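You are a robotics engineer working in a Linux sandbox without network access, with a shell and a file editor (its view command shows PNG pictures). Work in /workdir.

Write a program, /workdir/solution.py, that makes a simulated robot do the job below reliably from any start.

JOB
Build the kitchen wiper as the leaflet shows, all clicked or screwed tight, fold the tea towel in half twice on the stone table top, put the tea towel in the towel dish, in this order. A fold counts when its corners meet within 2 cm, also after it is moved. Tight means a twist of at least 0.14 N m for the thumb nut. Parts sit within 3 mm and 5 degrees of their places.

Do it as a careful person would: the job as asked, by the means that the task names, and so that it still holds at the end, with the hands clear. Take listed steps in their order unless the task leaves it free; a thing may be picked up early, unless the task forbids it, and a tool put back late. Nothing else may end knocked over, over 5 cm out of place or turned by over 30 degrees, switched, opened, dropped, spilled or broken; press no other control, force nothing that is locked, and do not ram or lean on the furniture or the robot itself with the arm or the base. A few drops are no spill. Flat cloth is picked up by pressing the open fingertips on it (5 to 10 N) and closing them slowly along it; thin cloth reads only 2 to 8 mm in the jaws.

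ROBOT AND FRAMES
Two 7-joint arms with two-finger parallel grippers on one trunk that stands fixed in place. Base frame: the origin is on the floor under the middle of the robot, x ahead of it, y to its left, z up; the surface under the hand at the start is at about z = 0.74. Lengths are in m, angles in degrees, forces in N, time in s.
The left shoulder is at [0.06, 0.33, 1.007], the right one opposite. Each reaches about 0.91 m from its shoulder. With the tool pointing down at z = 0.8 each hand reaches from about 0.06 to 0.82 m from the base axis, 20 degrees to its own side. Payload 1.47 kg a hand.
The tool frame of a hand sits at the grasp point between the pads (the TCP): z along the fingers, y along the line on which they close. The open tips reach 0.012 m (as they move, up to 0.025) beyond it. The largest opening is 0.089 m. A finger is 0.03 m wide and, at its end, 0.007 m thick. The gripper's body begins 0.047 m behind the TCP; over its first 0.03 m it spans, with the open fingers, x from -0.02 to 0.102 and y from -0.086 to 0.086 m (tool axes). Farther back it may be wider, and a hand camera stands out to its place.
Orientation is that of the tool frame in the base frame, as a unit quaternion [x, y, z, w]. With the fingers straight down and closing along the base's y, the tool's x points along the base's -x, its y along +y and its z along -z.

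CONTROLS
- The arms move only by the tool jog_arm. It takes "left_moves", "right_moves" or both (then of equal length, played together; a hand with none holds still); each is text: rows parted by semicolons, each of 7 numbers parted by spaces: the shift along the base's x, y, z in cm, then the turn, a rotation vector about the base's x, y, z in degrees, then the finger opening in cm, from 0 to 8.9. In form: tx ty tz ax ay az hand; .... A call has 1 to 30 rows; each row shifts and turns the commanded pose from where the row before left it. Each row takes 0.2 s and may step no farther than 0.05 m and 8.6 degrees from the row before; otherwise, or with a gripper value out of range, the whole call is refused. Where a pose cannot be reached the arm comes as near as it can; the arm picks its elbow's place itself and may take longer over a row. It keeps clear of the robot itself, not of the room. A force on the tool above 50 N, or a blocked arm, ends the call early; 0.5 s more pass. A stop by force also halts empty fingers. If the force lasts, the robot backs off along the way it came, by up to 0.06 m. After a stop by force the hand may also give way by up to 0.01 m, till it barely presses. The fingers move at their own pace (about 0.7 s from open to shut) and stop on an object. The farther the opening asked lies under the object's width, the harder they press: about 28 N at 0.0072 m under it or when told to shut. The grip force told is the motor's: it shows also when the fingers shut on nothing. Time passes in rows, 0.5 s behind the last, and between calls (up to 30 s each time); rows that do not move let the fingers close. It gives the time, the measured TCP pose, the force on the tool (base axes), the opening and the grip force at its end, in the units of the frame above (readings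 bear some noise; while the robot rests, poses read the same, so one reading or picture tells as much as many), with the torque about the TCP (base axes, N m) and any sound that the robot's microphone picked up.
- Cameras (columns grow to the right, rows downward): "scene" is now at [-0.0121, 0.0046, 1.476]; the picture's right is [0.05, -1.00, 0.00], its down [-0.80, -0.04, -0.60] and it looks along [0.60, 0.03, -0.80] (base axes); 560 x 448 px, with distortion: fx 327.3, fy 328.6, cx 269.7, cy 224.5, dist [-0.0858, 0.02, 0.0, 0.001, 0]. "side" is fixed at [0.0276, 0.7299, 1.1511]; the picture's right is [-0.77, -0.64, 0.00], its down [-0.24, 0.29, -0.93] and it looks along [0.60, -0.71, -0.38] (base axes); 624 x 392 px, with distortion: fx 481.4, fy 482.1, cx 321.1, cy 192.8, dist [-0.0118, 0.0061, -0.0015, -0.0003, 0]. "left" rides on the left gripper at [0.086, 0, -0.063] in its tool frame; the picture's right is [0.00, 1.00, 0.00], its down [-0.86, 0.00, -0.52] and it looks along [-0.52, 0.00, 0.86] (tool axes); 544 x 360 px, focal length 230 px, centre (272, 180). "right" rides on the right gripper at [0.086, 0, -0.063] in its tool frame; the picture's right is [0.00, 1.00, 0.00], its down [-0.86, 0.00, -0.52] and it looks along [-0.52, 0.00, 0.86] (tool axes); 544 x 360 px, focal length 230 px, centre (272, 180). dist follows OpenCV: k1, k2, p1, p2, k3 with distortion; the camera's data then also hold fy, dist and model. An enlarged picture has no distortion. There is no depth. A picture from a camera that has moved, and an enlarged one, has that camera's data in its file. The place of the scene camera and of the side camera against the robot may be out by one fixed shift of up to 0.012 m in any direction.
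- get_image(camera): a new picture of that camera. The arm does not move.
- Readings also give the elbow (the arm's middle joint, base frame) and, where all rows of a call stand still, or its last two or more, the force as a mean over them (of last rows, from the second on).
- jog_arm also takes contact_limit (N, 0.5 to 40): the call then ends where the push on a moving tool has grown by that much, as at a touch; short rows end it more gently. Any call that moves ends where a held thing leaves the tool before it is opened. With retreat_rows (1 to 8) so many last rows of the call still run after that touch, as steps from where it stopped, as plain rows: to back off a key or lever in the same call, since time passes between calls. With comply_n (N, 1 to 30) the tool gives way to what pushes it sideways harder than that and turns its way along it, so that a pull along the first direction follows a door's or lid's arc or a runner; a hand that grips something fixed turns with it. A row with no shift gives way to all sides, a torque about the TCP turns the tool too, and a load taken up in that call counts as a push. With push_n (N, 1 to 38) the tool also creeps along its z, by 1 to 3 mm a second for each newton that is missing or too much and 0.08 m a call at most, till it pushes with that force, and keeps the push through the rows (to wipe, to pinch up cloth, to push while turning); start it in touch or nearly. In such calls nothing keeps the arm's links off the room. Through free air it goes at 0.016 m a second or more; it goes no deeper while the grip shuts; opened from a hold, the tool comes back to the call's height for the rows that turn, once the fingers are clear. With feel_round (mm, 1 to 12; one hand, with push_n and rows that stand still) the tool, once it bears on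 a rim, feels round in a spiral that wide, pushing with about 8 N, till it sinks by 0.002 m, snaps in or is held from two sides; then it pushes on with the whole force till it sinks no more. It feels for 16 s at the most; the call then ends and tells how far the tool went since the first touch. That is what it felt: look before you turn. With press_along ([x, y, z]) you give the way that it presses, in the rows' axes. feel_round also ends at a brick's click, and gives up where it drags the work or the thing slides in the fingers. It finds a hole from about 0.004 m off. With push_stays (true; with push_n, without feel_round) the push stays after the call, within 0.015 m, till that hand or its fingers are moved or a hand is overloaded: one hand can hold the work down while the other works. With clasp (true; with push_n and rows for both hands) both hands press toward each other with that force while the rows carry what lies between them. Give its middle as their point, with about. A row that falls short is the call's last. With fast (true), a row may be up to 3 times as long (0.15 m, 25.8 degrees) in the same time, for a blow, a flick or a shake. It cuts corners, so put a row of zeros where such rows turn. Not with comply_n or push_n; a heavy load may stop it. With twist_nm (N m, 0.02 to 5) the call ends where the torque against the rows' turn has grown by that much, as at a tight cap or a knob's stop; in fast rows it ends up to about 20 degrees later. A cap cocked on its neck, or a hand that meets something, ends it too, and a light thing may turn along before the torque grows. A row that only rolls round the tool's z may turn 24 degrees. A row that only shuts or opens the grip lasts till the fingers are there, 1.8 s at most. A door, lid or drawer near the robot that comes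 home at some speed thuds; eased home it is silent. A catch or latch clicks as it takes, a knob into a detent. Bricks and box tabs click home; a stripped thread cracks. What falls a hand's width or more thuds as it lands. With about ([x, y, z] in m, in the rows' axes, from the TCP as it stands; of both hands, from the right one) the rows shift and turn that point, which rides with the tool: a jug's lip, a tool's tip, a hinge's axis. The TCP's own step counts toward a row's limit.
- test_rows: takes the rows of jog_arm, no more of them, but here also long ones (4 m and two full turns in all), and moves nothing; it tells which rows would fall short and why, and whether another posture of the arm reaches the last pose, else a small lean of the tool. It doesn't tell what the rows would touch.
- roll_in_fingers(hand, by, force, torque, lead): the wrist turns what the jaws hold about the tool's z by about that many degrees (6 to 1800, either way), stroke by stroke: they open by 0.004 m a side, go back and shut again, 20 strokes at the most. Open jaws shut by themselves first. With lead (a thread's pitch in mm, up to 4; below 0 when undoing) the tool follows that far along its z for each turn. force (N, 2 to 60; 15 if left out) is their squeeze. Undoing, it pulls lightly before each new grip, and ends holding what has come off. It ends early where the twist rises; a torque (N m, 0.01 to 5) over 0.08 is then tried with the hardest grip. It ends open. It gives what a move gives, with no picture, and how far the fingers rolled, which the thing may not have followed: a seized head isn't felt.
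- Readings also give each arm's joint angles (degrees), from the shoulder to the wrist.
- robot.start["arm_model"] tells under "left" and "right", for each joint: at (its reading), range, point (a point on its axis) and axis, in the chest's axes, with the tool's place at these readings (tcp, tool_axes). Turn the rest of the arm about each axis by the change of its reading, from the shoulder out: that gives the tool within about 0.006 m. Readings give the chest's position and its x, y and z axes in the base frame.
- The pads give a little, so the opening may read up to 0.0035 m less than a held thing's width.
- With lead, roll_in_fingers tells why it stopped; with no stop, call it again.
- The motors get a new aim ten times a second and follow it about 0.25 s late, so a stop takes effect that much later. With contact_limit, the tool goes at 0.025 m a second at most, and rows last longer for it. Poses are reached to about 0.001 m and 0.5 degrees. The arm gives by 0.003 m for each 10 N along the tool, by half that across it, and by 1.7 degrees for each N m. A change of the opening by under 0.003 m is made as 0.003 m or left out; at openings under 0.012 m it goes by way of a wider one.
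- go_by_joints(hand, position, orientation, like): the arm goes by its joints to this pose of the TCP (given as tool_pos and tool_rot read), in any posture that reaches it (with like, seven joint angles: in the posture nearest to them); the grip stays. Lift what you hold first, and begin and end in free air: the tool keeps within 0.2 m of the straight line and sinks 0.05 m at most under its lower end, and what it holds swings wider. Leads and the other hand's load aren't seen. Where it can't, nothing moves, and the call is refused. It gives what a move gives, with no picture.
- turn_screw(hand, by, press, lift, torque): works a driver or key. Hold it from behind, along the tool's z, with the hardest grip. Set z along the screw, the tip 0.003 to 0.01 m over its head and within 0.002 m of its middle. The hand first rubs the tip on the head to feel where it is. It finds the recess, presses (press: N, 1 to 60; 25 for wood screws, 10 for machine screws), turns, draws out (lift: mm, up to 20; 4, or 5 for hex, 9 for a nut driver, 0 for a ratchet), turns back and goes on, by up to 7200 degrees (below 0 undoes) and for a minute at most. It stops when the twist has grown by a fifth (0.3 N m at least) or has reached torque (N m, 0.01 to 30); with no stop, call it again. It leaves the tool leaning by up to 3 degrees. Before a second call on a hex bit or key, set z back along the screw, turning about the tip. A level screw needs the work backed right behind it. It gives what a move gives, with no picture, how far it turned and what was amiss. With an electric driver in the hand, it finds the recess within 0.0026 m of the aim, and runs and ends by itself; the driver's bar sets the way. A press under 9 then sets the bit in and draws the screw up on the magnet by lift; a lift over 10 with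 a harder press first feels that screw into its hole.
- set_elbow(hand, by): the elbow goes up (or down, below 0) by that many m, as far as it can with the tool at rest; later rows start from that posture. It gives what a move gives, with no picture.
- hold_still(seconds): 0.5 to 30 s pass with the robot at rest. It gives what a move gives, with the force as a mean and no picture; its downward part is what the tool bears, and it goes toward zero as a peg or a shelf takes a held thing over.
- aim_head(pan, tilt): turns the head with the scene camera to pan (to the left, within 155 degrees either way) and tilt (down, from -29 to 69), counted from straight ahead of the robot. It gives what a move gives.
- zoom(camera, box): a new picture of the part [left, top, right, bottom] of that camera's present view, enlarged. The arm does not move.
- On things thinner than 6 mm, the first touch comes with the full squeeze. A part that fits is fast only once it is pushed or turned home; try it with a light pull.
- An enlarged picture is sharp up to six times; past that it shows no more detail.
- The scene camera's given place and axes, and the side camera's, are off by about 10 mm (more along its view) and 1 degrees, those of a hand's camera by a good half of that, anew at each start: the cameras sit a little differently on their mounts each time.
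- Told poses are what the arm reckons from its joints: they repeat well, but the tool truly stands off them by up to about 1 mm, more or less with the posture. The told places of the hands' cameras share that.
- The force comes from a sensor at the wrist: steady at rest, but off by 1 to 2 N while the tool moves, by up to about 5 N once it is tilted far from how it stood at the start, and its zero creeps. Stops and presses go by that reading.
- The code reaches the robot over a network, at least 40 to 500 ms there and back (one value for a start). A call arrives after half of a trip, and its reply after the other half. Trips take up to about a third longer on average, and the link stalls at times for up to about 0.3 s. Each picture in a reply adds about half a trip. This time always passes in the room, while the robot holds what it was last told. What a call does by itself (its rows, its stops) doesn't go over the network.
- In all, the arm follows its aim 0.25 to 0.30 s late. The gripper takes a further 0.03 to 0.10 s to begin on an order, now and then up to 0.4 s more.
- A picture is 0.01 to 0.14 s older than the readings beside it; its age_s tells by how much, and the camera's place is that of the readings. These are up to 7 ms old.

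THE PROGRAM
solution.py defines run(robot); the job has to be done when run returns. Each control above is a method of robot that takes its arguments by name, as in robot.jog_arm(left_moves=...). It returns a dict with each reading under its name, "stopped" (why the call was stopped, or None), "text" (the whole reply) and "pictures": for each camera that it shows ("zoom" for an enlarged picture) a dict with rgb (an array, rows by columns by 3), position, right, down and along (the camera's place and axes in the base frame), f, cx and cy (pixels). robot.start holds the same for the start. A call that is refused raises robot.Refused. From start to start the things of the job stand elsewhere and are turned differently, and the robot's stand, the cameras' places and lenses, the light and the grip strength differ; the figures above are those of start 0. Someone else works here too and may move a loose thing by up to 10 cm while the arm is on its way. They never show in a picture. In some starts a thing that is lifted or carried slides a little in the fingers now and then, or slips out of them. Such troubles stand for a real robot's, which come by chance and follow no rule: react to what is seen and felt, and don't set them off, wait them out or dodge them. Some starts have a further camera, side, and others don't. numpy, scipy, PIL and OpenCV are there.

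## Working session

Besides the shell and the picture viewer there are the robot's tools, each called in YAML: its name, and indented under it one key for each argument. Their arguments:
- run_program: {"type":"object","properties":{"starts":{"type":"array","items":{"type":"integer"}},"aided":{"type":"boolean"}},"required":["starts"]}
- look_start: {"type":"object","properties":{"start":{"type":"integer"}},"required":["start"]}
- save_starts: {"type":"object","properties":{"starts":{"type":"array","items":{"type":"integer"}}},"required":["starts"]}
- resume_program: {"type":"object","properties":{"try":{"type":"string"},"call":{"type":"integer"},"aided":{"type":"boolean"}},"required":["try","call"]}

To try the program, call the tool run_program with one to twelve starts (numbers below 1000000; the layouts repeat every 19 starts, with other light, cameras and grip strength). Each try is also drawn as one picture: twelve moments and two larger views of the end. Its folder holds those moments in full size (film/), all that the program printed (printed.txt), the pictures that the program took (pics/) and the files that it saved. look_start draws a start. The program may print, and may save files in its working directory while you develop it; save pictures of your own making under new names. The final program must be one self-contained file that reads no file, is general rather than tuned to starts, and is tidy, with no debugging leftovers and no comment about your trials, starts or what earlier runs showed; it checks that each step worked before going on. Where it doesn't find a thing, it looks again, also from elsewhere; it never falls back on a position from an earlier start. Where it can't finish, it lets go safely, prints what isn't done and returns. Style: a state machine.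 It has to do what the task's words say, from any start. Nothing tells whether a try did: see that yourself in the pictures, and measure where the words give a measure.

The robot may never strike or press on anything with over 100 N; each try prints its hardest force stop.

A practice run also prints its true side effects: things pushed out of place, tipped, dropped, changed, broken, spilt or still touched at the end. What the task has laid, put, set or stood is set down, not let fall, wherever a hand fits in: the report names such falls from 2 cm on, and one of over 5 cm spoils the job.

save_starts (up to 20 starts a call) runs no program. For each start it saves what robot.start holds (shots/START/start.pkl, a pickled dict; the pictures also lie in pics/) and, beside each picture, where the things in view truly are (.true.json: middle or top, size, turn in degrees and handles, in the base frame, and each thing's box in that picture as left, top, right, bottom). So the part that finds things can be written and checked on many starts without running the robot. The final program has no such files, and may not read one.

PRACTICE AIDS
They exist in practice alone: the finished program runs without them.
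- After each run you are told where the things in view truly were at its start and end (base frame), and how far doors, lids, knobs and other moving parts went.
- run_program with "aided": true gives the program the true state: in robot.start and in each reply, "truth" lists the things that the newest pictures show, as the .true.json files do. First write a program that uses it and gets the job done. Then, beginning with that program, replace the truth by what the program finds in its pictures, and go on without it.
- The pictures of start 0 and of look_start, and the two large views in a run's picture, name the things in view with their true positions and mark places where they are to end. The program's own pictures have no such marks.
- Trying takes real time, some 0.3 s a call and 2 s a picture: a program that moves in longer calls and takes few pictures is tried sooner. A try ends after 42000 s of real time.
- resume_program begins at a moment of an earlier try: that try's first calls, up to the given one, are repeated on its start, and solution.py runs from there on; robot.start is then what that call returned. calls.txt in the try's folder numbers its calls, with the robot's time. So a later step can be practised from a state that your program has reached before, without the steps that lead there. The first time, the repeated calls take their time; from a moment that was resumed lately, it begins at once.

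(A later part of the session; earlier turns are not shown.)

```bash
cd /workdir/runs/072_start118; grep -v "^ *jog\|^$" log.txt | cut -c1-260 | tail -120
```

```text
865 zoom left [120, 119, 424, 360]
866 t1820.9 jog_ l 20  [0.3437 0.4458 1.0801] y-44.9 l0.1 F [-0.3 -0.8  0.9] Tz 0.02 g 0.0888 0.1 J-40/13 
867 zoom left [0, 0, 299, 252]
868 zoom left [245, 0, 544, 252]
869 zoom left [120, 119, 424, 360]
870 t1833.0 jog_ l 29  [0.3602 0.4193 1.0499] y100.0 l0.2 F [-0.3 -0.6  0.6] Tz 0.03 g 0.0888 0.1 J11/-20 
871 t1835.9 jog_ r 9  [ 0.3645 -0.3934  1.0798] y44.9 l0.3 F [ 2.3  0.4 -2.6] Tz 0.0 g 0.0888 0.1 J20/-22 
872 zoom right [0, 0, 299, 252]
873 zoom right [245, 0, 544, 252]
874 zoom right [120, 119, 424, 360]
875 t1843.6 jog_ r 23  [ 0.6042 -0.2237  1.0803] y-155.0 l9.9 F [ 2.4  0.5 -2.5] Tz -0.01 g 0.0888 0.1 J51/-42 
876 zoom right [0, 0, 299, 252]
877 zoom right [245, 0, 544, 252]
878 zoom right [120, 119, 424, 360]
879 t1849.0 jog_ r 12  [ 0.5033 -0.0342  1.0004] y135.0 l0.4 F [ 2.3  0.6 -2.4] Tz 0.0 g 0.0888 0.1 J70/-41 
880 zoom right [0, 0, 299, 252]
881 zoom right [245, 0, 544, 252]
882 zoom right [120, 119, 424, 360]
  refit grip pad 0.08 [ 0.0236 -0.0073  0.0219] [-0.5255 -0.8491  0.053 ]
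   hanging eyelet [0.5279 0.5545 0.74  ] -1.1 0.98 [([0.532, 0.555, 0.749], 177.0, 0)]
   wiper [0.4904 0.1778 0.74  ] -52.7 1.0 []
STATE inspect 10 
STATE find_on_work 10 
883 t1862.0 jog_ r 12  [ 0.3598 -0.4505  1.0505] y100.2 l0.3 F [ 2.6  0.5 -2.6] Tz 0.01 g 0.0888 0.0 J42/-43 
884 t1865.3 jog_ l 11  [0.6004 0.2606 0.8303] y37.1 l0.3 F [-0.4 -0.4  0.4] Tz 0.03 g 0.04 0.1 J23/-17 
885 zoom left [64, 0, 464, 264]
  follow 1.0 1 1.0 [ 0.1138 -1.2355  0.    ] [0.  0.  1.1]
886 zoom left [205, 152, 330, 234]
  follow 0.57 6 0.36 [-19.4085 -13.8575  21.7982] [0. 0. 0.]
SETBACK a grip pad is missing
CHECKPOINT 886 recover
STATE recover 10 
887 t1870.2 jog_ l 12  [0.3455 0.0538 1.0804] y49.9 l0.2 F [-0.5 -0.6  0.6] Tz 0.02 g 0.0888 0.1 J42/1 
888 zoom left [0, 0, 299, 252]
889 zoom left [245, 0, 544, 252]
890 zoom left [120, 119, 424, 360]
891 t1877.0 jog_ l 19  [0.5857 0.0743 1.0812] y-179.9 l19.9 F [-0.5 -0.9  0.2] Tz 0.09 g 0.0888 0.1 J29/1 
892 zoom left [0, 0, 299, 252]
893 zoom left [245, 0, 544, 252]
894 zoom left [120, 119, 424, 360]
895 t1881.6 jog_ l 8  [0.625  0.3042 1.0799] y164.9 l19.9 F [-0.4 -0.6  0.4] Tz 0.06 g 0.0888 0.0 J13/-10 
896 zoom left [0, 0, 299, 252]
897 zoom left [245, 0, 544, 252]
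898 zoom left [120, 119, 424, 360]
899 t1888.6 jog_ l 20  [0.3446 0.3937 1.0802] y-69.9 l0.2 F [-0.1 -0.7  0.2] Tz 0.04 g 0.0888 0.1 J-6/-5 
900 zoom left [0, 0, 299, 252]
901 zoom left [245, 0, 544, 252]
902 zoom left [120, 119, 424, 360]
903 t1900.0 jog_ l 26  [0.3585 0.4205 1.0491] y100.0 l0.0 F [-0.1 -0.5  0. ] Tz 0.02 g 0.0888 0.0 J43/-40 
904 t1902.3 jog_ r 6  [ 0.3647 -0.4463  1.0801] y69.8 l0.2 F [ 2.5  0.4 -2.3] Tz 0.01 g 0.0888 0.0 J36/-38 
905 zoom right [0, 0, 299, 252]
906 zoom right [245, 0, 544, 252]
907 zoom right [120, 119, 424, 360]
908 t1910.0 jog_ r 23  [ 0.6042 -0.2758  1.0799] y-130.3 l9.9 F [ 2.2  0.4 -2.5] Tz -0.02 g 0.0888 0.0 J117/-86 
909 zoom right [0, 0, 299, 252]
910 zoom right [245, 0, 544, 252]
911 zoom right [120, 119, 424, 360]
912 t1915.3 jog_ r 12  [ 0.5042 -0.086   0.9997] y159.9 l0.2 F [ 2.5  0.4 -2.4] Tz 0.0 g 0.0888 0.1 J141/-102 
913 zoom right [0, 0, 299, 252]
914 zoom right [245, 0, 544, 252]
915 zoom right [120, 119, 424, 360]
  refit grip pad 0.16 [-0.0108  0.0024 -0.0122] [-0.4646  0.7137  0.5242]
   hanging eyelet [0.5274 0.558  0.74  ] 0.4 0.94 [([0.532, 0.555, 0.749], 177.0, 0)]
   wiper [0.4901 0.1775 0.74  ] -52.2 0.96 []
STATE inspect 10 
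STATE find_on_work 10 
916 t1928.7 jog_ r 11  [ 0.3593 -0.4498  1.0505] y99.9 l0.1 F [ 2.4  0.7 -2.4] Tz 0.0 g 0.0888 0.0 J50/-46 
917 t1931.2 go_b r 1  [ 0.3602 -0.4501  1.0498] y100.1 l0.1 F [ 2.4  0.5 -2.4] Tz 0.0 g 0.0888 0.1 J-22/0 
918 t1934.5 jog_ l 11  [0.5987 0.2616 0.8286] y37.8 l0.2 F [-0.4 -0.2  0.3] Tz 0.02 g 0.04 0.0 J134/-117 
919 zoom left [63, 0, 466, 267]
  follow 1.0 1 1.0 [ 1.6611 -0.5562  0.    ] [0.  0.  0.5]
920 zoom left [201, 156, 326, 239]
  follow 0.57 6 0.41 [-16.8156 -11.464   20.9868] [0. 0. 0.]
SETBACK a grip pad is missing
CHECKPOINT 920 recover
STATE recover 10 
921 t1937.3 jog_ l 1  [0.5989 0.2616 0.831 ] y37.8 l0.2 F [-0.2 -0.7  0.4] Tz 0.01 g 0.04 0.2 J134/-117 
922 t1940.9 jog_ l 13  [0.3597 0.4199 1.0496] y99.8 l0.1 F [ 0.  -0.5  0.6] Tz 0.01 g 0.04 0.1 J43/-40 
923 t1943.4 go_b l 1  [0.3604 0.4197 1.0499] y99.9 l0.0 F [-0.4 -0.5  0.4] Tz 0.02 g 0.04 0.0 J-15/-1 
924 t1946.4 jog_ l 10  [0.3905 0.0795 1.0804] y75.2 l0.2 F [-0.3 -0.6  0.4] Tz 0.02 g 0.0888 0.1 J3/29 
925 zoom left [0, 0, 299, 252]
926 zoom left [245, 0, 544, 252]
927 zoom left [120, 119, 424, 360]
928 t1953.3 jog_ l 19  [0.6301 0.1006 1.0803] y-155.0 l20.2 F [-0.4 -0.8  0.9] Tz 0.08 g 0.0888 0.0 J1/28 
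929 zoom left [0, 0, 299, 252]
930 zoom left [245, 0, 544, 252]
931 zoom left [120, 119, 424, 360]
932 t1958.4 jog_ l 11  [0.6697 0.3299 1.0801] y140.0 l19.8 F [-0.7 -0.6  0.1] Tz 0.05 g 0.0888 0.1 J-26/29 
933 zoom left [0, 0, 299, 252]
934 zoom left [245, 0, 544, 252]
935 zoom left [120, 119, 424, 360]
936 t1965.5 jog_ l 20  [0.3891 0.4199 1.0802] y-95.0 l0.1 F [-0.5 -0.8  0.4] Tz 0.01 g 0.0888 0.1 J-43/21 
937 zoom left [0, 0, 299, 252]
938 zoom left [245, 0, 544, 252]
939 zoom left [120, 119, 424, 360]
940 t1976.0 jog_ l 23  [0.3594 0.4198 1.0511] y100.0 l0.1 F [-0.6 -0.7  0.7] Tz 0.02 g 0.0888 0.0 J-8/-7 
941 t1977.8 jog_ r 4  [ 0.4099 -0.42    1.0797] y94.9 l0.3 F [ 2.3  0.5 -2.6] Tz 0.0 g 0.0888 0.1 J-21/5 
942 zoom right [0, 0, 299, 252]
943 zoom right [245, 0, 544, 252]
944 zoom right [120, 119, 424, 360]
945 t1985.4 jog_ r 23  [ 0.6492 -0.25    1.0806] y-105.3 l10.1 F [ 2.5  0.4 -2.2] Tz -0.02 g 0.0888 0.0 J-2/12 
946 zoom right [0, 0, 299, 252]
947 zoom right [245, 0, 544, 252]
948 zoom right [120, 119, 424, 360]
949 t1990.8 jog_ r 12  [ 0.5492 -0.0597  1.0002] y-175.0 l0.4 F [ 2.6  0.5 -2.6] Tz 0.0 g 0.0888 0.0 J18/13 
950 zoom right [0, 0, 299, 252]
951 zoom right [245, 0, 544, 252]
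952 zoom right [120, 119, 424, 360]
  refit grip pad 0.19 [0.0062 0.0036 0.0169] [-0.6655 -0.6081  0.4327]
   hanging eyelet [0.5291 0.5533 0.74  ] -7.9 0.95 [([0.532, 0.555, 0.749], 177.0, 0)]
   wiper [0.4891 0.179  0.74  ] -52.8 0.99 []
STATE inspect 10 
STATE find_on_work 10 
953 t2005.1 jog_ r 13  [ 0.3588 -0.4505  1.049 ] y100.1 l0.1 F [ 2.7  0.2 -2.3] Tz 0.0 g 0.0888 0.1 J-11/-8 
954 t2008.3 jog_ l 11  [0.599  0.2627 0.8306] y37.3 l0.2 F [-0.8 -0.6  0.3] Tz 0.02 g 0.0396 0.1 J6/1 
955 zoom left [64, 0, 464, 265]
  follow 1.0 1 1.0 [ 1.5268 -2.5319  0.    ] [0.  0.  1.2]
956 zoom left [201, 152, 326, 234]
  follow 0.57 6 0.41 [-22.7438 -15.8911  22.419 ] [0. 0. 0.]
SETBACK a grip pad is missing
```

```bash
cd /workdir/dev; cat p2_vision.py
```

```text
# ---------------------------------------------------------------- pictures and outlines

CAMERA_AXES = np.array([[0.0, -0.8565, -0.5162], [1.0, 0.0, 0.0], [0.0, -0.5162, 0.8565]])
NOMINAL_MOUNT = Frame(CAMERA_IN_TOOL, CAMERA_AXES)
NO_ERROR = Frame(np.zeros(3))

# Mixes of red, green and blue that are high on a part and low round it. The table is (1, 1, 1).
RED, YELLOW, BLUE = (1.0, -1.0, 0.0), (0.5, 0.5, -1.0), (-1.2, 0.0, 2.0)
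BRIGHT, DARK, STEEL = (0.33, 0.34, 0.33), (-0.33, -0.34, -0.33), (-1.0, 1.0, 0.0)


def ring(radius, z, x=0.0, y=0.0, count=32):
    """Points of a level circle; lengths in mm."""
    angles = np.linspace(0, 2 * np.pi, count, endpoint=False)
    return np.c_[x + radius * np.cos(angles), y + radius * np.sin(angles), np.full(count, z)] * MM


def turned(profile, x=0.0, y=0.0, count=32):
    """A convex solid of revolution from (radius, height) pairs in mm."""
    return np.vstack([ring(radius, z, x, y, count) for radius, z in profile])


def block(xs, ys, zs):
    """The corners of a box; lengths in mm."""
    return np.array(list(itertools.product(xs, ys, zs)), float) * MM


def gripper_blocks(opening):
    """Boxes round the fingers, their links and the gripper's body, in the tool frame."""
    half, tip = opening / 2 / MM, tip_length(opening) / MM
    blocks = [block((-40, 38), (-45, 45), (-120, -62))]
    for side in (-1, 1):
        blocks.append(block((-16, 16), (side * half, side * (half + 9)), (tip - 60, tip)))
        blocks.append(block((-17, 17), (side * (half + 4), side * (half + 30)), (-70, tip - 40)))
    return blocks


@dataclass
class Shape:
    """Convex solids whose outline shows in a picture, holes in them, and solids that only hide.

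    `details` are shapes of another colour on it; they help to place it but need not be seen.
    `play` is how far its pieces may stand off one another.
    """

    solids: list
    mixes: tuple
    holes: list = field(default_factory=list)
    blinds: list = field(default_factory=list)
    details: list = field(default_factory=list)
    play: float = 0.0

    @property
    def points(self):
        return np.vstack(self.solids + self.holes)


def inside_convex(polygon, points, margin):
    """Which points lie in a counter-clockwise convex polygon that is grown by the margin."""
    edges = np.roll(polygon, -1, axis=0) - polygon
    normals = np.c_[edges[:, 1], -edges[:, 0]] / (np.hypot(*edges.T)[:, None] + 1e-9)
    return (points @ normals.T - (polygon * normals).sum(axis=1)).max(axis=1) < margin


def hull_order(pixels):
    return cv2.convexHull(pixels.astype(np.float32), returnPoints=False)[:, 0]


class View:
    """A picture with its camera's geometry and with colours relative to the table top."""

    def __init__(self, picture, error=NO_ERROR, opening=None, white=None):
        axes = np.array([picture[axis] for axis in ("right", "down", "along")], float).T
        self.told = Frame(np.array(picture["position"], float),
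                          Rotation.from_matrix(axes).as_matrix())
        self.camera = self.told @ error
        self.focal = float(picture["f"])
        self.centre = np.array([picture["cx"], picture["cy"]], float) - 0.5
        self.rgb = np.asarray(picture["rgb"])[..., :3].astype(np.float32)
        self.size = np.array(self.rgb.shape[1::-1])
        self.tool = self.told @ NOMINAL_MOUNT.inverse()
        self.blinds = [] if opening is None else [self.tool.world(points)
                                                  for points in gripper_blocks(opening)]
        self.picture, self.opening = picture, opening
        self.white = self.table_colour() if white is None else white
        self.colour = self.rgb / self.white

    def table_colour(self):
        pixels = cv2.blur(self.rgb, (5, 5))[::4, ::4].reshape(-1, 3) + 1.0
        red, green, blue = pixels.T
        stone = (abs(red / green - 1.05) < 0.14) & (abs(blue / green - 0.89) < 0.13) & (green > 60)
        if stone.mean() < 0.02:
            return np.array([135.0, 130.0, 118.0], np.float32)
        return np.median(pixels[stone], axis=0)

    def project(self, points, camera=None):
        local = (camera or self.camera).local(points)
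        return self.centre + self.focal * local[..., :2] / np.maximum(local[..., 2:], 0.005)

    def rays(self, pixels):
        flat = (np.asarray(pixels, float) - self.centre) / self.focal
        return np.concatenate([flat, np.ones_like(flat[..., :1])], axis=-1) @ self.camera.axes.T

    def on_level(self, pixels, z):
        """Where the rays through these pixels meet a level plane."""
        rays = self.rays(pixels)
        return self.camera.pos + rays * (z - self.camera.pos[2]) / np.minimum(rays[..., 2:], -1e-3)

    def pixel_size(self, point):
        return self.camera.local(point)[2] / self.focal

    def hull(self, points):
        pixels = self.project(points)
        return pixels[hull_order(pixels)]

    def shows(self, pixels, blinds=(), border=2.0):
        """Which pixels lie in the picture and behind neither the gripper nor the blinds."""
        free = np.all((pixels > border) & (pixels < self.size - 1 - border), axis=1)
        for points in [*self.blinds, *blinds]:
            free &= ~inside_convex(self.hull(points), pixels, 3.0)
        return free

    def colours_at(self, points):
        pixels = self.project(points)
        columns, rows = pixels[self.shows(pixels)].round().astype(int).T
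        return self.colour[rows, columns]

    def outline(self, shape, frame, blinds=(), count=260):
        """Points on a shape's visible outline, each as weights of two of the shape's points."""
        pieces = shape.solids + shape.holes
        pixels = self.project(frame.world(shape.points))
        firsts = np.cumsum([0] + [len(piece) for piece in pieces])
        loops = [first + hull_order(pixels[first:last]) for first, last in zip(firsts, firsts[1:])]
        start = np.concatenate(loops)
        end = np.concatenate([np.roll(loop, -1) for loop in loops])
        owner = np.concatenate([np.full(len(loop), index) for index, loop in enumerate(loops)])
        edges = pixels[end] - pixels[start]
        lengths = np.hypot(*edges.T) + 1e-9
        marks = np.cumsum(lengths)
        along = np.arange(1.0, marks[-1], max(1.5, min(marks[-1] / count, 6.0)))
        edge = np.searchsorted(marks, along)
        share = (1 - (marks[edge] - along) / lengths[edge])[:, None]
        start, end, owner = start[edge], end[edge], owner[edge]
        normals = np.c_[edges[edge, 1], -edges[edge, 0]] / lengths[edge, None]
        normals[owner >= len(shape.solids)] *= -1
        places = self.project(frame.world(shape.points[start] * (1 - share)
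                                          + shape.points[end] * share))
        keep = self.shows(places, [*blinds, *map(frame.world, shape.blinds)])
        for index, loop in enumerate(loops[:len(shape.solids)]):
            others = (owner != index) & (owner < len(shape.solids))
            keep &= ~(others & inside_convex(pixels[loop], places, 1.0))
        return start[keep], end[keep], share[keep], places[keep], normals[keep]

    def edges_near(self, places, normals, mixes, reach):
        """Along each normal, the offset and the height of the best step out of the part."""
        blur = max(0.8, reach / 10)
        offsets = np.arange(-math.ceil(reach) - 1, math.ceil(reach) + 1.1, 0.5)
        grid = (places[:, None] + offsets[:, None] * normals[:, None]).astype(np.float32)
        profiles = cv2.remap(cv2.GaussianBlur(self.colour, (0, 0), blur), grid[..., 0],
                             grid[..., 1], cv2.INTER_LINEAR, borderMode=cv2.BORDER_REPLICATE)
        falls = (profiles[:, :-4] - profiles[:, 4:]) @ np.array(mixes).T
        falls, offsets = falls.max(axis=2) * (blur + 0.7), offsets[2:-2]
        best = np.argmax(falls[:, 1:-1] * (1 - 0.4 * (offsets[1:-1] / reach) ** 2), axis=1) + 1
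        before, peak, after = (falls[np.arange(len(best)), best + k] for k in (-1, 0, 1))
        bend = np.minimum(before - 2 * peak + after, -1e-6)
        return offsets[best] + 0.5 * np.clip((before - after) / (2 * bend), -1, 1), peak


@dataclass
class Match:
    """Outline points of a shape and the edges that were found for them in one view."""

    view: View
    points: np.ndarray
    normals: np.ndarray
    targets: np.ndarray
    sought: int
    pixel: float

    @classmethod
    def find(cls, view, shape, frame, reach, blinds=()):
        start, end, share, places, normals = view.outline(shape, frame, blinds)
        points = shape.points[start] * (1 - share) + shape.points[end] * share
        pixel = max(view.pixel_size(frame.world(shape.points.mean(axis=0))), 0.05 * MM)
        if len(points) == 0:
            return cls(view, points, normals, places, 0, pixel)
        offsets, heights = view.edges_near(places, normals, shape.mixes, max(reach / pixel, 2.0))
        clear = heights > 0.07
        targets = places + offsets[:, None] * normals
        return cls(view, points[clear], normals[clear], targets[clear], len(points), pixel)

    def misses(self, frame, camera=None):
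        """How far the outline lies from the edges, in mm."""
        places = self.view.project(frame.world(self.points), camera)
        return ((places - self.targets) * self.normals).sum(axis=1) * self.pixel / MM

    def hits(self, frame, tolerance):
        return int(np.sum(abs(self.misses(frame)) < max(tolerance, 0.9 * self.pixel) / MM))


def nudged(frame, change):
    """The frame shifted (mm) and turned (degrees) about its own origin, in the base's axes."""
    return Frame(frame.pos + np.asarray(change[:3]) * MM, turn_by(change[3:]) @ frame.axes)


ON_TABLE, ANY_WAY = (30, 30, 0, 0, 0, 20), (20, 20, 15, 8, 8, 15)


def fit_shape(shape, frame, views, freedom=ON_TABLE, reach=4 * MM, blinds=(), tolerance=0.45 * MM):
    """Move a shape until its outline lies on the edges; returns its frame and the share that fits.

    `freedom` is the expected error of the guess in x, y, z (mm) and about x, y, z (degrees).
    """
    freedom = np.array(freedom, float)
    free = freedom > 0
    guess, values = frame, np.zeros(free.sum())

    def placed(values):
        change = np.zeros(6)
        change[free] = values
        return nudged(guess, change)

    def residuals(values):
        frame = placed(values)
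        return np.concatenate([match.misses(frame) for match in matches]
                              + [0.5 * values / freedom[free]])

    for span in np.geomspace(reach, 0.7 * MM + shape.play, 4):
        outlines = [Match.find(view, shape, frame, span, blinds) for view in views]
        if sum(len(match.points) for match in outlines) < 12:
            return frame, 0.0
        matches = outlines + [Match.find(view, detail, frame, span, blinds)
                              for view in views for detail in shape.details]
        values = optimize.least_squares(residuals, values, loss="cauchy", max_nfev=25,
                                        f_scale=span / MM / 4).x
        frame = placed(values)
    return frame, sum(m.hits(frame, tolerance + shape.play) for m in outlines) / sum(m.sought for m in outlines)


def follow_shape(shape, frame, view, freedom=ON_TABLE, blinds=(), least_merit=0.6):
    """The frame of a known thing that may have moved a little, or None if it is not there."""
    best, best_merit = None, least_merit
    for slack in (1, 2.5, 6):
        found, merit = fit_shape(shape, frame, [view], slack * np.array(freedom), slack * 3.5 * MM, blinds, MM)
        if merit > best_merit:
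            best, best_merit = found, merit + 0.03
        if merit > 0.85:
            break
    log("  follow", round(best_merit - 0.03, 2), slack, round(merit, 2), (found.pos - frame.pos) * 1000, rotation_vector(found.axes @ frame.axes.T).round(1))
    draw(view, [(shape, best or found, blinds)], f"look{COUNT[0]}.png")
    return best
```

```bash
cd /workdir/dev; sed -n 215,492p p3_parts.py; cat lib.py
```

```text
        return replace(wiper, shape=Shape([SEATED_BAR], (RED,), blinds=posts + small, details=details), height=19)
    shape = Shape([SEATED_BAR] + HANDLE_SOLIDS, (RED,), blinds=posts + small,
                  details=[Shape(small[:4], (DARK,))], play=1.5 * MM)
    if count == HANDLE_STEP + 1:
        return replace(wiper, shape=shape, height=20, long_axis=90, grip_floor=26, reversible=False)
    return replace(HANDLE, name="wiper", body=wiper.body, shape=shape)


WORK_KINDS = [work_kind(count) for count in range(len(SEATS) + 1)]


def bearer_shape(step):
    """The outline of what bears the seat of a step; the handle has some play on the studs."""
    whole = WORK_KINDS[step].shape
    if step <= HANDLE_STEP:
        return whole
    if SEATS[step].kind is NUT:
        return replace(whole, solids=[SEATED_BAR], blinds=whole.blinds + HANDLE_SOLIDS, play=0.0)
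    return Shape(HANDLE_SOLIDS, (RED,), blinds=whole.blinds + [SEATED_BAR])


# ---------------------------------------------------------------- finding things


def disc(radius):
    span = np.arange(-math.ceil(radius), math.ceil(radius) + 1)
    return (np.hypot(*np.meshgrid(span, span)) <= radius).astype(np.uint8)


class Plan:
    """A view redrawn as seen from straight above; rows run along x and columns along y."""

    def __init__(self, view, low, high, z, step=MM, blinds=()):
        self.low, self.z, self.step = np.array(low[:2], float), z, step
        rows, columns = (np.arange(a, b, step) for a, b in zip(low[:2], high[:2]))
        points = np.stack(np.broadcast_arrays(rows[:, None], columns, z), axis=-1)
        u, v = np.moveaxis(view.project(points).astype(np.float32), -1, 0)
        free = np.full(view.rgb.shape[:2], 255, np.uint8)
        for blind in [*view.blinds, *blinds]:
            cv2.fillConvexPoly(free, np.clip(view.hull(blind), -2e4, 2e4).astype(np.int32), 0)
        rays = points - view.camera.pos
        self.slant = np.hypot(rays[..., 0], rays[..., 1]) / -rays[..., 2]
        self.seen = (self.slant < 2.2) & (cv2.remap(free, u, v, cv2.INTER_LINEAR) == 255)
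        shrink = max(0.5, 0.4 * step / view.pixel_size(view.on_level(view.size / 2, z)))
        self.raw = cv2.remap(cv2.GaussianBlur(view.colour, (0, 0), shrink), u, v, cv2.INTER_LINEAR)
        self.colour = self.raw / self.bare_top()

    def take_in(self, other):
        """Take over what another plan of the same area shows from more nearly above."""
        better = other.seen & (~self.seen | (other.slant < self.slant))
        for layer in ("raw", "colour", "slant", "seen"):
            getattr(self, layer)[better] = getattr(other, layer)[better]
        return self

    def bare_top(self):
        """The colour that the table top has at each place, shadows included."""
        red, green, blue = np.moveaxis(self.raw, -1, 0)
        stone = self.seen & (green > 0.62) & (abs(red - green) < 0.08) & (abs(blue - green + 0.03) < 0.1)
        size = (int(0.07 / self.step) | 1,) * 2
        weight = stone.astype(np.float32)
        total = cv2.blur(self.raw * weight[..., None], size)
        return (total + 0.02) / (cv2.blur(weight, size)[..., None] + 0.02)

    def point(self, column, row):
        return np.array([*(self.low + self.step * np.array([row, column])), self.z])

    def points(self, mask):
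        return np.c_[self.low + self.step * np.argwhere(mask), np.full(int(mask.sum()), self.z)]

    def pixels(self, points):
        return ((np.asarray(points)[..., :2] - self.low) / self.step)[..., ::-1]

    def under(self, points):
        """The mask of what lies under the convex hull of the points."""
        hull = cv2.convexHull(self.pixels(points).round().astype(np.int32))
        return cv2.fillConvexPoly(np.zeros(self.seen.shape, np.uint8), hull, 1) > 0

    def sample(self, mask, points):
        """A mask's values at these points; it is empty beyond the plan."""
        columns, rows = np.moveaxis(self.pixels(points), -1, 0)
        return ndimage.map_coordinates(mask, [rows, columns], order=0)

    def mask(self, colour):
        red, green, blue = np.moveaxis(self.colour, -1, 0)
        if colour == "red":
            found = (red - green > 0.3) & (green - blue < 0.28) & (red > 1.45 * green)
        elif colour == "yellow":
            found = (green - blue > 0.28) & (red > 0.97 * green)
        elif colour == "blue":
            found = blue - red > 0.09 + 0.05 * green
        elif colour == "green":
            found = (green - red > 0.025 * (green + 0.1)) & (green - blue > 0.11 * (green + 0.1)) & (green < 0.8)
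        elif colour == "dull":
            found = (green < 0.68) & (red < green + 0.06)
        elif colour == "black":
            found = (self.colour.max(axis=2) < 0.58) & (red < green + 0.1) & (blue > 0.8 * green)
        else:
            found = self.white_rings()
        return found & self.seen

    def white_rings(self):
        """Discs round the places where a bright ring encloses a darker hole."""
        light = self.colour[..., 2] * 0.5 + self.colour[..., 1] * 0.5
        scale = MM / self.step
        hole, inner, outer = (np.pad(disc(r * scale), math.ceil(10 * scale) - math.ceil(r * scale))
                              .astype(np.float32) for r in (3, 6, 10))
        band = (outer - inner) / (outer - inner).sum()
        rim = cv2.filter2D(light, -1, band)
        unevenness = np.sqrt(np.maximum(cv2.filter2D(light ** 2, -1, band) - rim ** 2, 0))
        depth = rim - cv2.filter2D(light, -1, hole / hole.sum())
        tint = cv2.filter2D(abs(self.colour[..., 0] - self.colour[..., 2]), -1, band)
        cores = (rim > 1.04) & (depth > 0.2 + unevenness) & (tint < 0.2)
        return cv2.dilate(cores.astype(np.uint8), disc(9 * scale)) > 0


def blobs(mask, smallest, largest=np.inf):
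    """The connected patches of a mask whose area in pixels lies between the bounds."""
    count, labels, stats, _ = cv2.connectedComponentsWithStats(mask.astype(np.uint8))
    return [labels == index for index in range(1, count)
            if smallest <= stats[index, cv2.CC_STAT_AREA] <= largest]


def round_guesses(kind, plan):
    radius = kind.grip_width / 2 * MM / plan.step
    mask = cv2.morphologyEx(plan.mask(kind.colour).astype(np.uint8), cv2.MORPH_CLOSE, disc(radius / 3))
    mask = cv2.morphologyEx(mask, cv2.MORPH_OPEN, disc(radius / 2))
    for blob in blobs(mask, 1.2 * radius ** 2, 9 * radius ** 2):
        yield Frame.level(at_height(plan.points(blob).mean(axis=0), TABLE_Z))


def main_directions(plan, blob):
    """The bearings of a patch's long axis and of its longest straight sides."""
    points = plan.points(blob)[:, :2]
    directions = [bearing(np.linalg.eigh(np.cov(points.T))[1][:, 1])]
    contour = max(cv2.findContours(blob.astype(np.uint8), cv2.RETR_EXTERNAL, cv2.CHAIN_APPROX_NONE)[0], key=len)
    corners = cv2.approxPolyDP(contour, 6 * MM / plan.step, True)[:, 0, ::-1] * plan.step
    for side in sorted(np.roll(corners, 1, axis=0) - corners, key=np.linalg.norm, reverse=True)[:6]:
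        if np.linalg.norm(side) > 0.06 and all(abs(wrap(bearing(side) - known, 180)) > 4 for known in directions):
            directions.append(bearing(side))
    return directions


def long_guesses(kind, plan):
    """Slide the part's footprint over each large patch of its colour."""
    mask = cv2.morphologyEx(plan.mask(kind.colour).astype(np.uint8), cv2.MORPH_CLOSE, disc(2 * MM / plan.step))
    half = round(0.21 / plan.step)
    for blob in blobs(mask, 0.0025 / plan.step ** 2):
        signs = np.where(blob, 1.0, -1.0 * (plan.seen & (mask == 0))).astype(np.float32)
        left, top, width, height = cv2.boundingRect(blob.astype(np.uint8))
        signs = np.pad(signs, 2 * half)[top:top + height + 4 * half, left:left + width + 4 * half]
        guesses = []
        for direction, flip in itertools.product(main_directions(plan, blob), (0, 180)):
            turn = Frame.level([0, 0, 0], direction - kind.long_axis + flip)
            footprint = np.zeros((2 * half + 1,) * 2, np.uint8)
            for solid in kind.shape.solids:
                pixels = turn.world(solid)[:, 1::-1] / plan.step + half
                cv2.fillConvexPoly(footprint, pixels[hull_order(pixels)].round().astype(np.int32), 1)
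            stencil = 1.5 * footprint - 0.5 * cv2.dilate(footprint, disc(8 * MM / plan.step))
            scores = cv2.matchTemplate(signs, stencil.astype(np.float32), cv2.TM_CCORR)
            _, score, _, (column, row) = cv2.minMaxLoc(scores / abs(stencil).sum())
            place = plan.point(left + column - half, top + row - half)
            guesses.append((score, Frame(at_height(place, TABLE_Z), turn.axes)))
        guesses.sort(key=lambda guess: -guess[0])
        for score, frame in guesses[:1 if kind.long_axis else 4]:
            if score > max(0.42, guesses[0][0] - 0.15):
                yield frame


def has_studs(view, frame):
    """Tells the head, with two grey studs among its red pegs, from the clamp bar."""
    def redness(xs):
        red, green, _ = view.colours_at(frame.world(block(xs, (0,), (11, 14, 17)))).T
        return np.mean((red - green) / (red + green + 0.1)) if len(red) else np.nan
    return bool(redness(PEGS) - redness(STUDS) > 0.17)


def shows_hole(view, part):
    """Tells a button or a pad that lies on its back by the dark hole in it."""
    inner, outer = (view.colours_at(part.middle + ring(radius, part.kind.height / 2)).sum() for radius in (1.5, 5.5))
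    return inner < 0.7 * outer


def find_parts(view, kinds, low, high, blinds=(), freedom=ON_TABLE):
    """The parts of these kinds that the view shows between two corners of the table."""
    found, plans = [], {}
    for kind in kinds:
        z = TABLE_Z + (kind.height if kind is EYELET or not kind.is_round else kind.height / 2) * MM
        style = (round(z / 0.01), MM if kind.is_round else 2 * MM)
        if style not in plans:
            plans[style] = Plan(view, low, high, z, style[1], blinds)
        guesses = (round_guesses if kind.is_round else long_guesses)(kind, plans[style])
        parts = [Part(kind, *fit_shape(kind.shape, guess, [view], freedom,
                                       (2.5 if kind.is_round else 6) * MM, blinds)) for guess in guesses]
        for part in sorted(parts, key=lambda part: -part.merit):
            repeated = any(other.kind is kind and distance(other.middle, part.middle) < 0.02 for other in found)
            mistaken = kind in (HEAD, BAR) and has_studs(view, part.frame) != (kind is HEAD)
            if part.merit > 0.5 and not repeated and not mistaken:
                found.append(part)
    return found


def meeting_point(start, ray, other_start, other_ray):
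    """Where the rays from two cameras meet, or None."""
    base = other_start - start
    depths = np.linalg.lstsq(np.c_[ray, -other_ray], base, rcond=None)[0]
    meet = depths.min() > 0.1 and np.linalg.norm(depths[0] * ray - depths[1] * other_ray - base) < 3 * MM
    return start + depths[0] * ray if meet and np.linalg.norm(base) > 0.05 else None


def fallen_guesses(kind, views, low, high, blinds):
    """Rough frames for a part that may lie on top of something."""
    z = TABLE_Z + 0.014
    if not kind.is_round:
        return [guess.raised(height) for view in views
                for guess in long_guesses(kind, Plan(view, low, high, z + kind.height * MM, 2 * MM, blinds)) for height in (0.006, 0.022)]
    rays = [(view.camera.pos, unit(at_height(guess.pos, z) - view.camera.pos))
            for view in views for guess in round_guesses(kind, Plan(view, low, high, z, MM, blinds))]
    points = [meeting_point(*ray, *other) for ray, other in itertools.combinations(rays, 2)]
    return [Frame(point).raised(-kind.height / 2 * MM) for point in points if point is not None and 0 < point[2] - TABLE_Z < 0.05]


def fitted(part, views, blinds, freedom=ANY_WAY):
    """The part, moved so that it fits those of the views that show it."""
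    views = [view for view in views if view.shows(view.project(part.tops), blinds).any()]
    reach = (4 if part.kind.is_round else 12) * MM
    return Part(part.kind, *fit_shape(part.kind.fallen_shape, part.frame, views, freedom, reach, blinds))


def fit_fallen(kind, guesses, views, blinds, taken):
    """The part that fits best at one of the guesses, however it lies, other than at the places that are taken."""
    def lies_apart(part, places, gap):
        return all(np.linalg.norm(part.middle - place) > gap for place in places)

    if kind.is_round:
        turns = [[0, 0, 0], [180, 0, 0], *(90 * heading(angle) for angle in range(0, 360, 45))]
    else:
        turns = [angle * heading(kind.long_axis) for angle in (0, -35, 35)]
    tried, found = list(taken), []
    for guess in (Part(kind, frame) for frame in guesses):
        if lies_apart(guess, tried, 0.008):
            tried.append(guess.middle)
            found += [fitted(guess.turned(turn), views, blinds) for turn in turns]
    found = [part for part in found if lies_apart(part, taken, 0.008 if kind.is_round else 0.06)]
    best = max(found, key=lambda part: part.merit + 0.02 * part.frame.axes[2, 2], default=Part(kind, NO_ERROR))
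    if kind in (BUTTON, PAD) and best.frame.tilt < 25 and best.is_toppled != (np.mean([shows_hole(view, best) for view in views]) > 0.4):
        best = best.turned([180, 0, 0])
    best = fitted(best, views, blinds)
    flat = fitted(Part(kind, Frame.level(at_height(best.frame.pos, TABLE_Z), best.frame.yaw)), views, blinds, ON_TABLE)
    is_flat = flat.merit > best.merit - 0.05 or abs(best.tops - flat.tops)[:, 2].max() < 2.2 * MM
    return replace(best, frame=flat.frame) if is_flat and not best.is_toppled else best


def mount_error(parts, views, measured=False):
    """How a hand camera really sits, so that all its views agree on where the parts lie.

    The parts' places are solved for as well, unless they have been measured before.
    """
    matches = []
    for (index, part), view in itertools.product(enumerate(parts), views):
        frame, merit = fit_shape(part.kind.shape, part.frame, [view], (20, 20, 15, 0.7, 0.7, 10), 12 * MM)
        match = Match.find(view, part.kind.shape, frame, MM)
        if merit > 0.6 and len(match.points) > 60:
            matches.append((index, match))

    def misses(values):
        error = nudged(NO_ERROR, values[:6])
        placed = [nudged(part.frame, [0, 0, 0, 0, 0, 0] if measured else [x, y, 0, 0, 0, yaw])
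                  for part, (x, y, yaw) in zip(parts, values[6:].reshape(-1, 3))]
        return np.concatenate([match.misses(placed[index], match.view.told @ error) for index, match in matches]
                              + [0.01 * values])

    if len({match.view.told.pos.tobytes() for _, match in matches}) < (2 if measured else 3):
        raise Setback("too few clear views to find out how the hand camera sits")
    values = optimize.least_squares(misses, np.zeros(6 + 3 * len(parts)), loss="soft_l1").x
    result = optimize.least_squares(misses, values, loss="cauchy", f_scale=0.5)
    if np.median(abs(result.fun)) > (1.3 if measured else 0.7):
        raise Setback("the views of the hand camera do not agree")
    return nudged(NO_ERROR, result.x[:6])
import glob,os,pickle,json,sys
_d=os.path.dirname(os.path.abspath(__file__))
for _f in sorted(glob.glob(_d+'/p[0-9]*.py')):
    exec(compile(open(_f).read(),_f,'exec'))
np.set_printoptions(precision=4,suppress=True,linewidth=170)
from PIL import Image
def overlay(view,items,scale=2):
    im=cv2.resize(np.clip(view.colour*140,0,255).astype(np.uint8),None,fx=scale,fy=scale,interpolation=cv2.INTER_CUBIC)
    for shape,frame,*bl in items:
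        for p in view.outline(shape,frame,*bl)[3]:
            cv2.circle(im,tuple(np.round(((p+0.5)*scale-0.5)*8).astype(int).tolist()),6,(0,255,0),-1,cv2.LINE_AA,3)
    return im
def sheet(ims,cols=3,out='/workdir/pics/m.png',scale=1):
    if scale!=1: ims=[cv2.resize(i,None,fx=scale,fy=scale,interpolation=cv2.INTER_AREA) for i in ims]
    h=max(i.shape[0] for i in ims); w=max(i.shape[1] for i in ims)
    W=np.zeros((h*((len(ims)+cols-1)//cols),w*min(cols,len(ims)),3),np.uint8)
    for j,i in enumerate(ims): W[h*(j//cols):h*(j//cols)+i.shape[0],w*(j%cols):w*(j%cols)+i.shape[1]]=i
    Image.fromarray(W).save(out)
def load_pic(path):
    p=json.load(open(path[:-4]+'.json')); p['rgb']=np.array(Image.open(path).convert('RGB')); return p
def true_things(s):
    th={}
    for f in sorted(glob.glob(f'/workdir/shots/{s%19}/pics/*.true.json')):
        for t in json.load(open(f))['things']: th[(t['name'],tuple(t.get('centre',t.get('top'))))]=t
    return list(th.values())
def true_frame(t):
    f=Frame.level(at_height(t['centre'],0.74),t['yaw'])
    o={'rubber strip':4,'wiper handle':-93.75}.get(t['name'],0)
    return Frame(f.world([0,o*MM,0]),f.axes)
log=print
def load_ck(path):
    table={'dish':DISH,**{'k%d'%i:k for i,k in enumerate(KINDS)},**{'w%d'%i:k for i,k in enumerate(WORK_KINDS) if i},**{'s%d'%i:k for i,k in enumerate(SEATS)},'robot':None}
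    class U(pickle.Unpickler):
        def persistent_load(s,k): return table[k]
        def find_class(s,m,n): return globals()[n] if n in globals() and not m.startswith(('numpy','scipy','builtins','copyreg')) else super().find_class(m,n)
    return U(open('/workdir/runs/'+path,'rb')).load()
def draw(*a): pass
COUNT=[0]
def shot(*a): pass
def seen(*a): pass
def gaps(*a): pass
def load_cloth(path,remask=False):
    z=np.load(path); pl=Plan.__new__(Plan); pl.step=MM; pl.z=float(z['z']); pl.low=z['low']; pl.raw=z['raw'].astype(np.float32)/160; pl.colour=z['colour'].astype(np.float32)/160; pl.seen=z['seen']
    c=Cloth(pl,z['mask']); c.true=z['true']; return c
Arm.is_stuck=False; Folder.scoops=0
def zooms(run):
    d='/workdir/runs/'+run
    P=sorted(glob.glob(d+'/pics/*zoom.png'),key=lambda p:int(os.path.basename(p).split('_')[0]))
    Z=[(int(l.split()[0]),l.split()[2]) for l in open(d+'/log.txt') if re.match(r'\d+ zoom',l)]
    return [(n,s,p) for (n,s),p in zip(Z,P)]
def recovery(run,k=0):
    """job at k-th recover, the tour views of it, truth lines"""
    L=open('/workdir/runs/'+run+'/log.txt').read().split('\n')
    i=[i for i,l in enumerate(L) if l.startswith('CHECKPOINT') and l.endswith('recover')][k]; n=int(L[i].split()[1])
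    j=next(j for j in range(i+2,len(L)) if L[j].startswith('STATE')); m=max(int(l.split()[0]) for l in L[i:j] if re.match(r'\d+ ',l))
    job=load_ck(run+'/ck%04d.pkl'%n)
    V=[View(load_pic(p),job.hands.eyes[getattr(job.body,s)].error,0.0888) for c,s,p in zooms(run) if n<c<=m]
    return job,V,[l for l in L[i:j] if l.startswith('   ')]
```

```bash
cd /workdir/runs/072_start118; grep -n "SETBACK\|CHECKPOINT\|STATE\|refit\|grip pad \[" log.txt | cut -c1-200 | sed -n 1,200p | tail -130 | head -90; ls pics | sed -n 1,5p; ls pics | wc -l
```

```text
328:STATE press_part 2 
338:STATE next_step 2 
341:CHECKPOINT 222 plan
342:STATE plan 3 
343:STATE take_part 3 black button
351:STATE fit_part 3 
369:STATE press_part 3 
380:STATE next_step 3 
383:CHECKPOINT 249 plan
384:STATE plan 4 
385:STATE take_part 4 black button
393:STATE fit_part 4 
410:STATE press_part 4 
421:STATE next_step 4 
424:CHECKPOINT 275 plan
425:STATE plan 5 
426:STATE take_part 5 black button
434:STATE lay_part_down 5 
439:CHECKPOINT 285 plan
440:STATE plan 5 
441:STATE take_part 5 black button
449:STATE fit_part 5 
466:STATE press_part 5 
477:STATE next_step 5 
480:CHECKPOINT 311 plan
481:STATE plan 6 
483:STATE take_part 6 wiper handle
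493:STATE fit_part 6 
508:STATE check_part 6 
511:STATE next_step 6 
512:CHECKPOINT 329 plan
513:STATE plan 7 
514:STATE take_part 7 thumb nut
523:STATE fit_part 7 
570:SETBACK the wiper is no longer where it was
571:CHECKPOINT 367 recover
572:STATE recover 7 
577:SETBACK the thumb nut did not get where it was carried
578:CHECKPOINT 371 recover
579:STATE recover 7 
609:  refit thumb nut 0.66 [0.6385 0.1544 0.7763] [0.1058 0.158  0.9818]
610:  refit grip pad 0.1 [-0.0241 -0.008  -0.0259] [-0.3333  0.8338  0.4401]
612:   grip pad [0.7214 0.0585 0.74  ] -81.4 1.0 [([0.721, 0.058, 0.745], 46.0, 0)]
616:STATE inspect 7 
626:  refit thumb nut 0.71 [0.7792 0.1754 0.746 ] [0. 0. 1.]
636:  refit thumb nut 0.92 [0.6386 0.1534 0.7759] [-0.0066 -0.0177  0.9998]
646:  refit wiper 0.9 [0.642  0.1297 0.75  ] [0. 0. 1.]
647:STATE find_on_work 7 
654:STATE screw_part 7 
726:STATE next_step 7 
734:CHECKPOINT 506 plan
735:STATE plan 8 
737:STATE move_work 8 
749:CHECKPOINT 516 plan
750:STATE plan 8 
751:STATE take_part 8 thumb nut
755:SETBACK the fingers met something on their way to the thumb nut
756:CHECKPOINT 519 recover
757:STATE recover 8 
789:  refit grip pad 0.13 [-0.0045 -0.0031  0.02  ] [ 0.9419 -0.0223 -0.3351]
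791:   grip pad [0.7215 0.0587 0.74  ] -70.8 1.0 [([0.721, 0.058, 0.745], 46.0, 0)]
794:STATE inspect 8 
804:  refit thumb nut 0.85 [0.7733 0.2126 0.746 ] [0. 0. 1.]
805:CHECKPOINT 559 plan
806:STATE plan 8 
808:STATE take_part 8 thumb nut
814:STATE lay_part_down 8 
819:CHECKPOINT 568 plan
820:STATE plan 8 
821:STATE take_part 8 thumb nut
829:STATE fit_part 8 
841:STATE screw_part 8 
916:STATE next_step 8 
919:CHECKPOINT 655 plan
920:STATE plan 9 
921:STATE take_part 9 grip pad
929:STATE fit_part 9 
946:STATE press_part 9 
957:STATE next_step 9 
960:CHECKPOINT 681 plan
961:STATE plan 10 
962:SETBACK a grip pad is missing
963:CHECKPOINT 681 recover
964:STATE recover 10 
996:  refit grip pad 0.17 [-0.0363  0.0126 -0.0476] [-0.8042 -0.021   0.5941]
999:STATE inspect 10 
1000:STATE find_on_work 10 
1007:SETBACK a grip pad is missing
1008:CHECKPOINT 716 recover
1009:STATE recover 10 
000_left.json
000_left.png
000_right.json
000_right.png
000_scene.json
774
```

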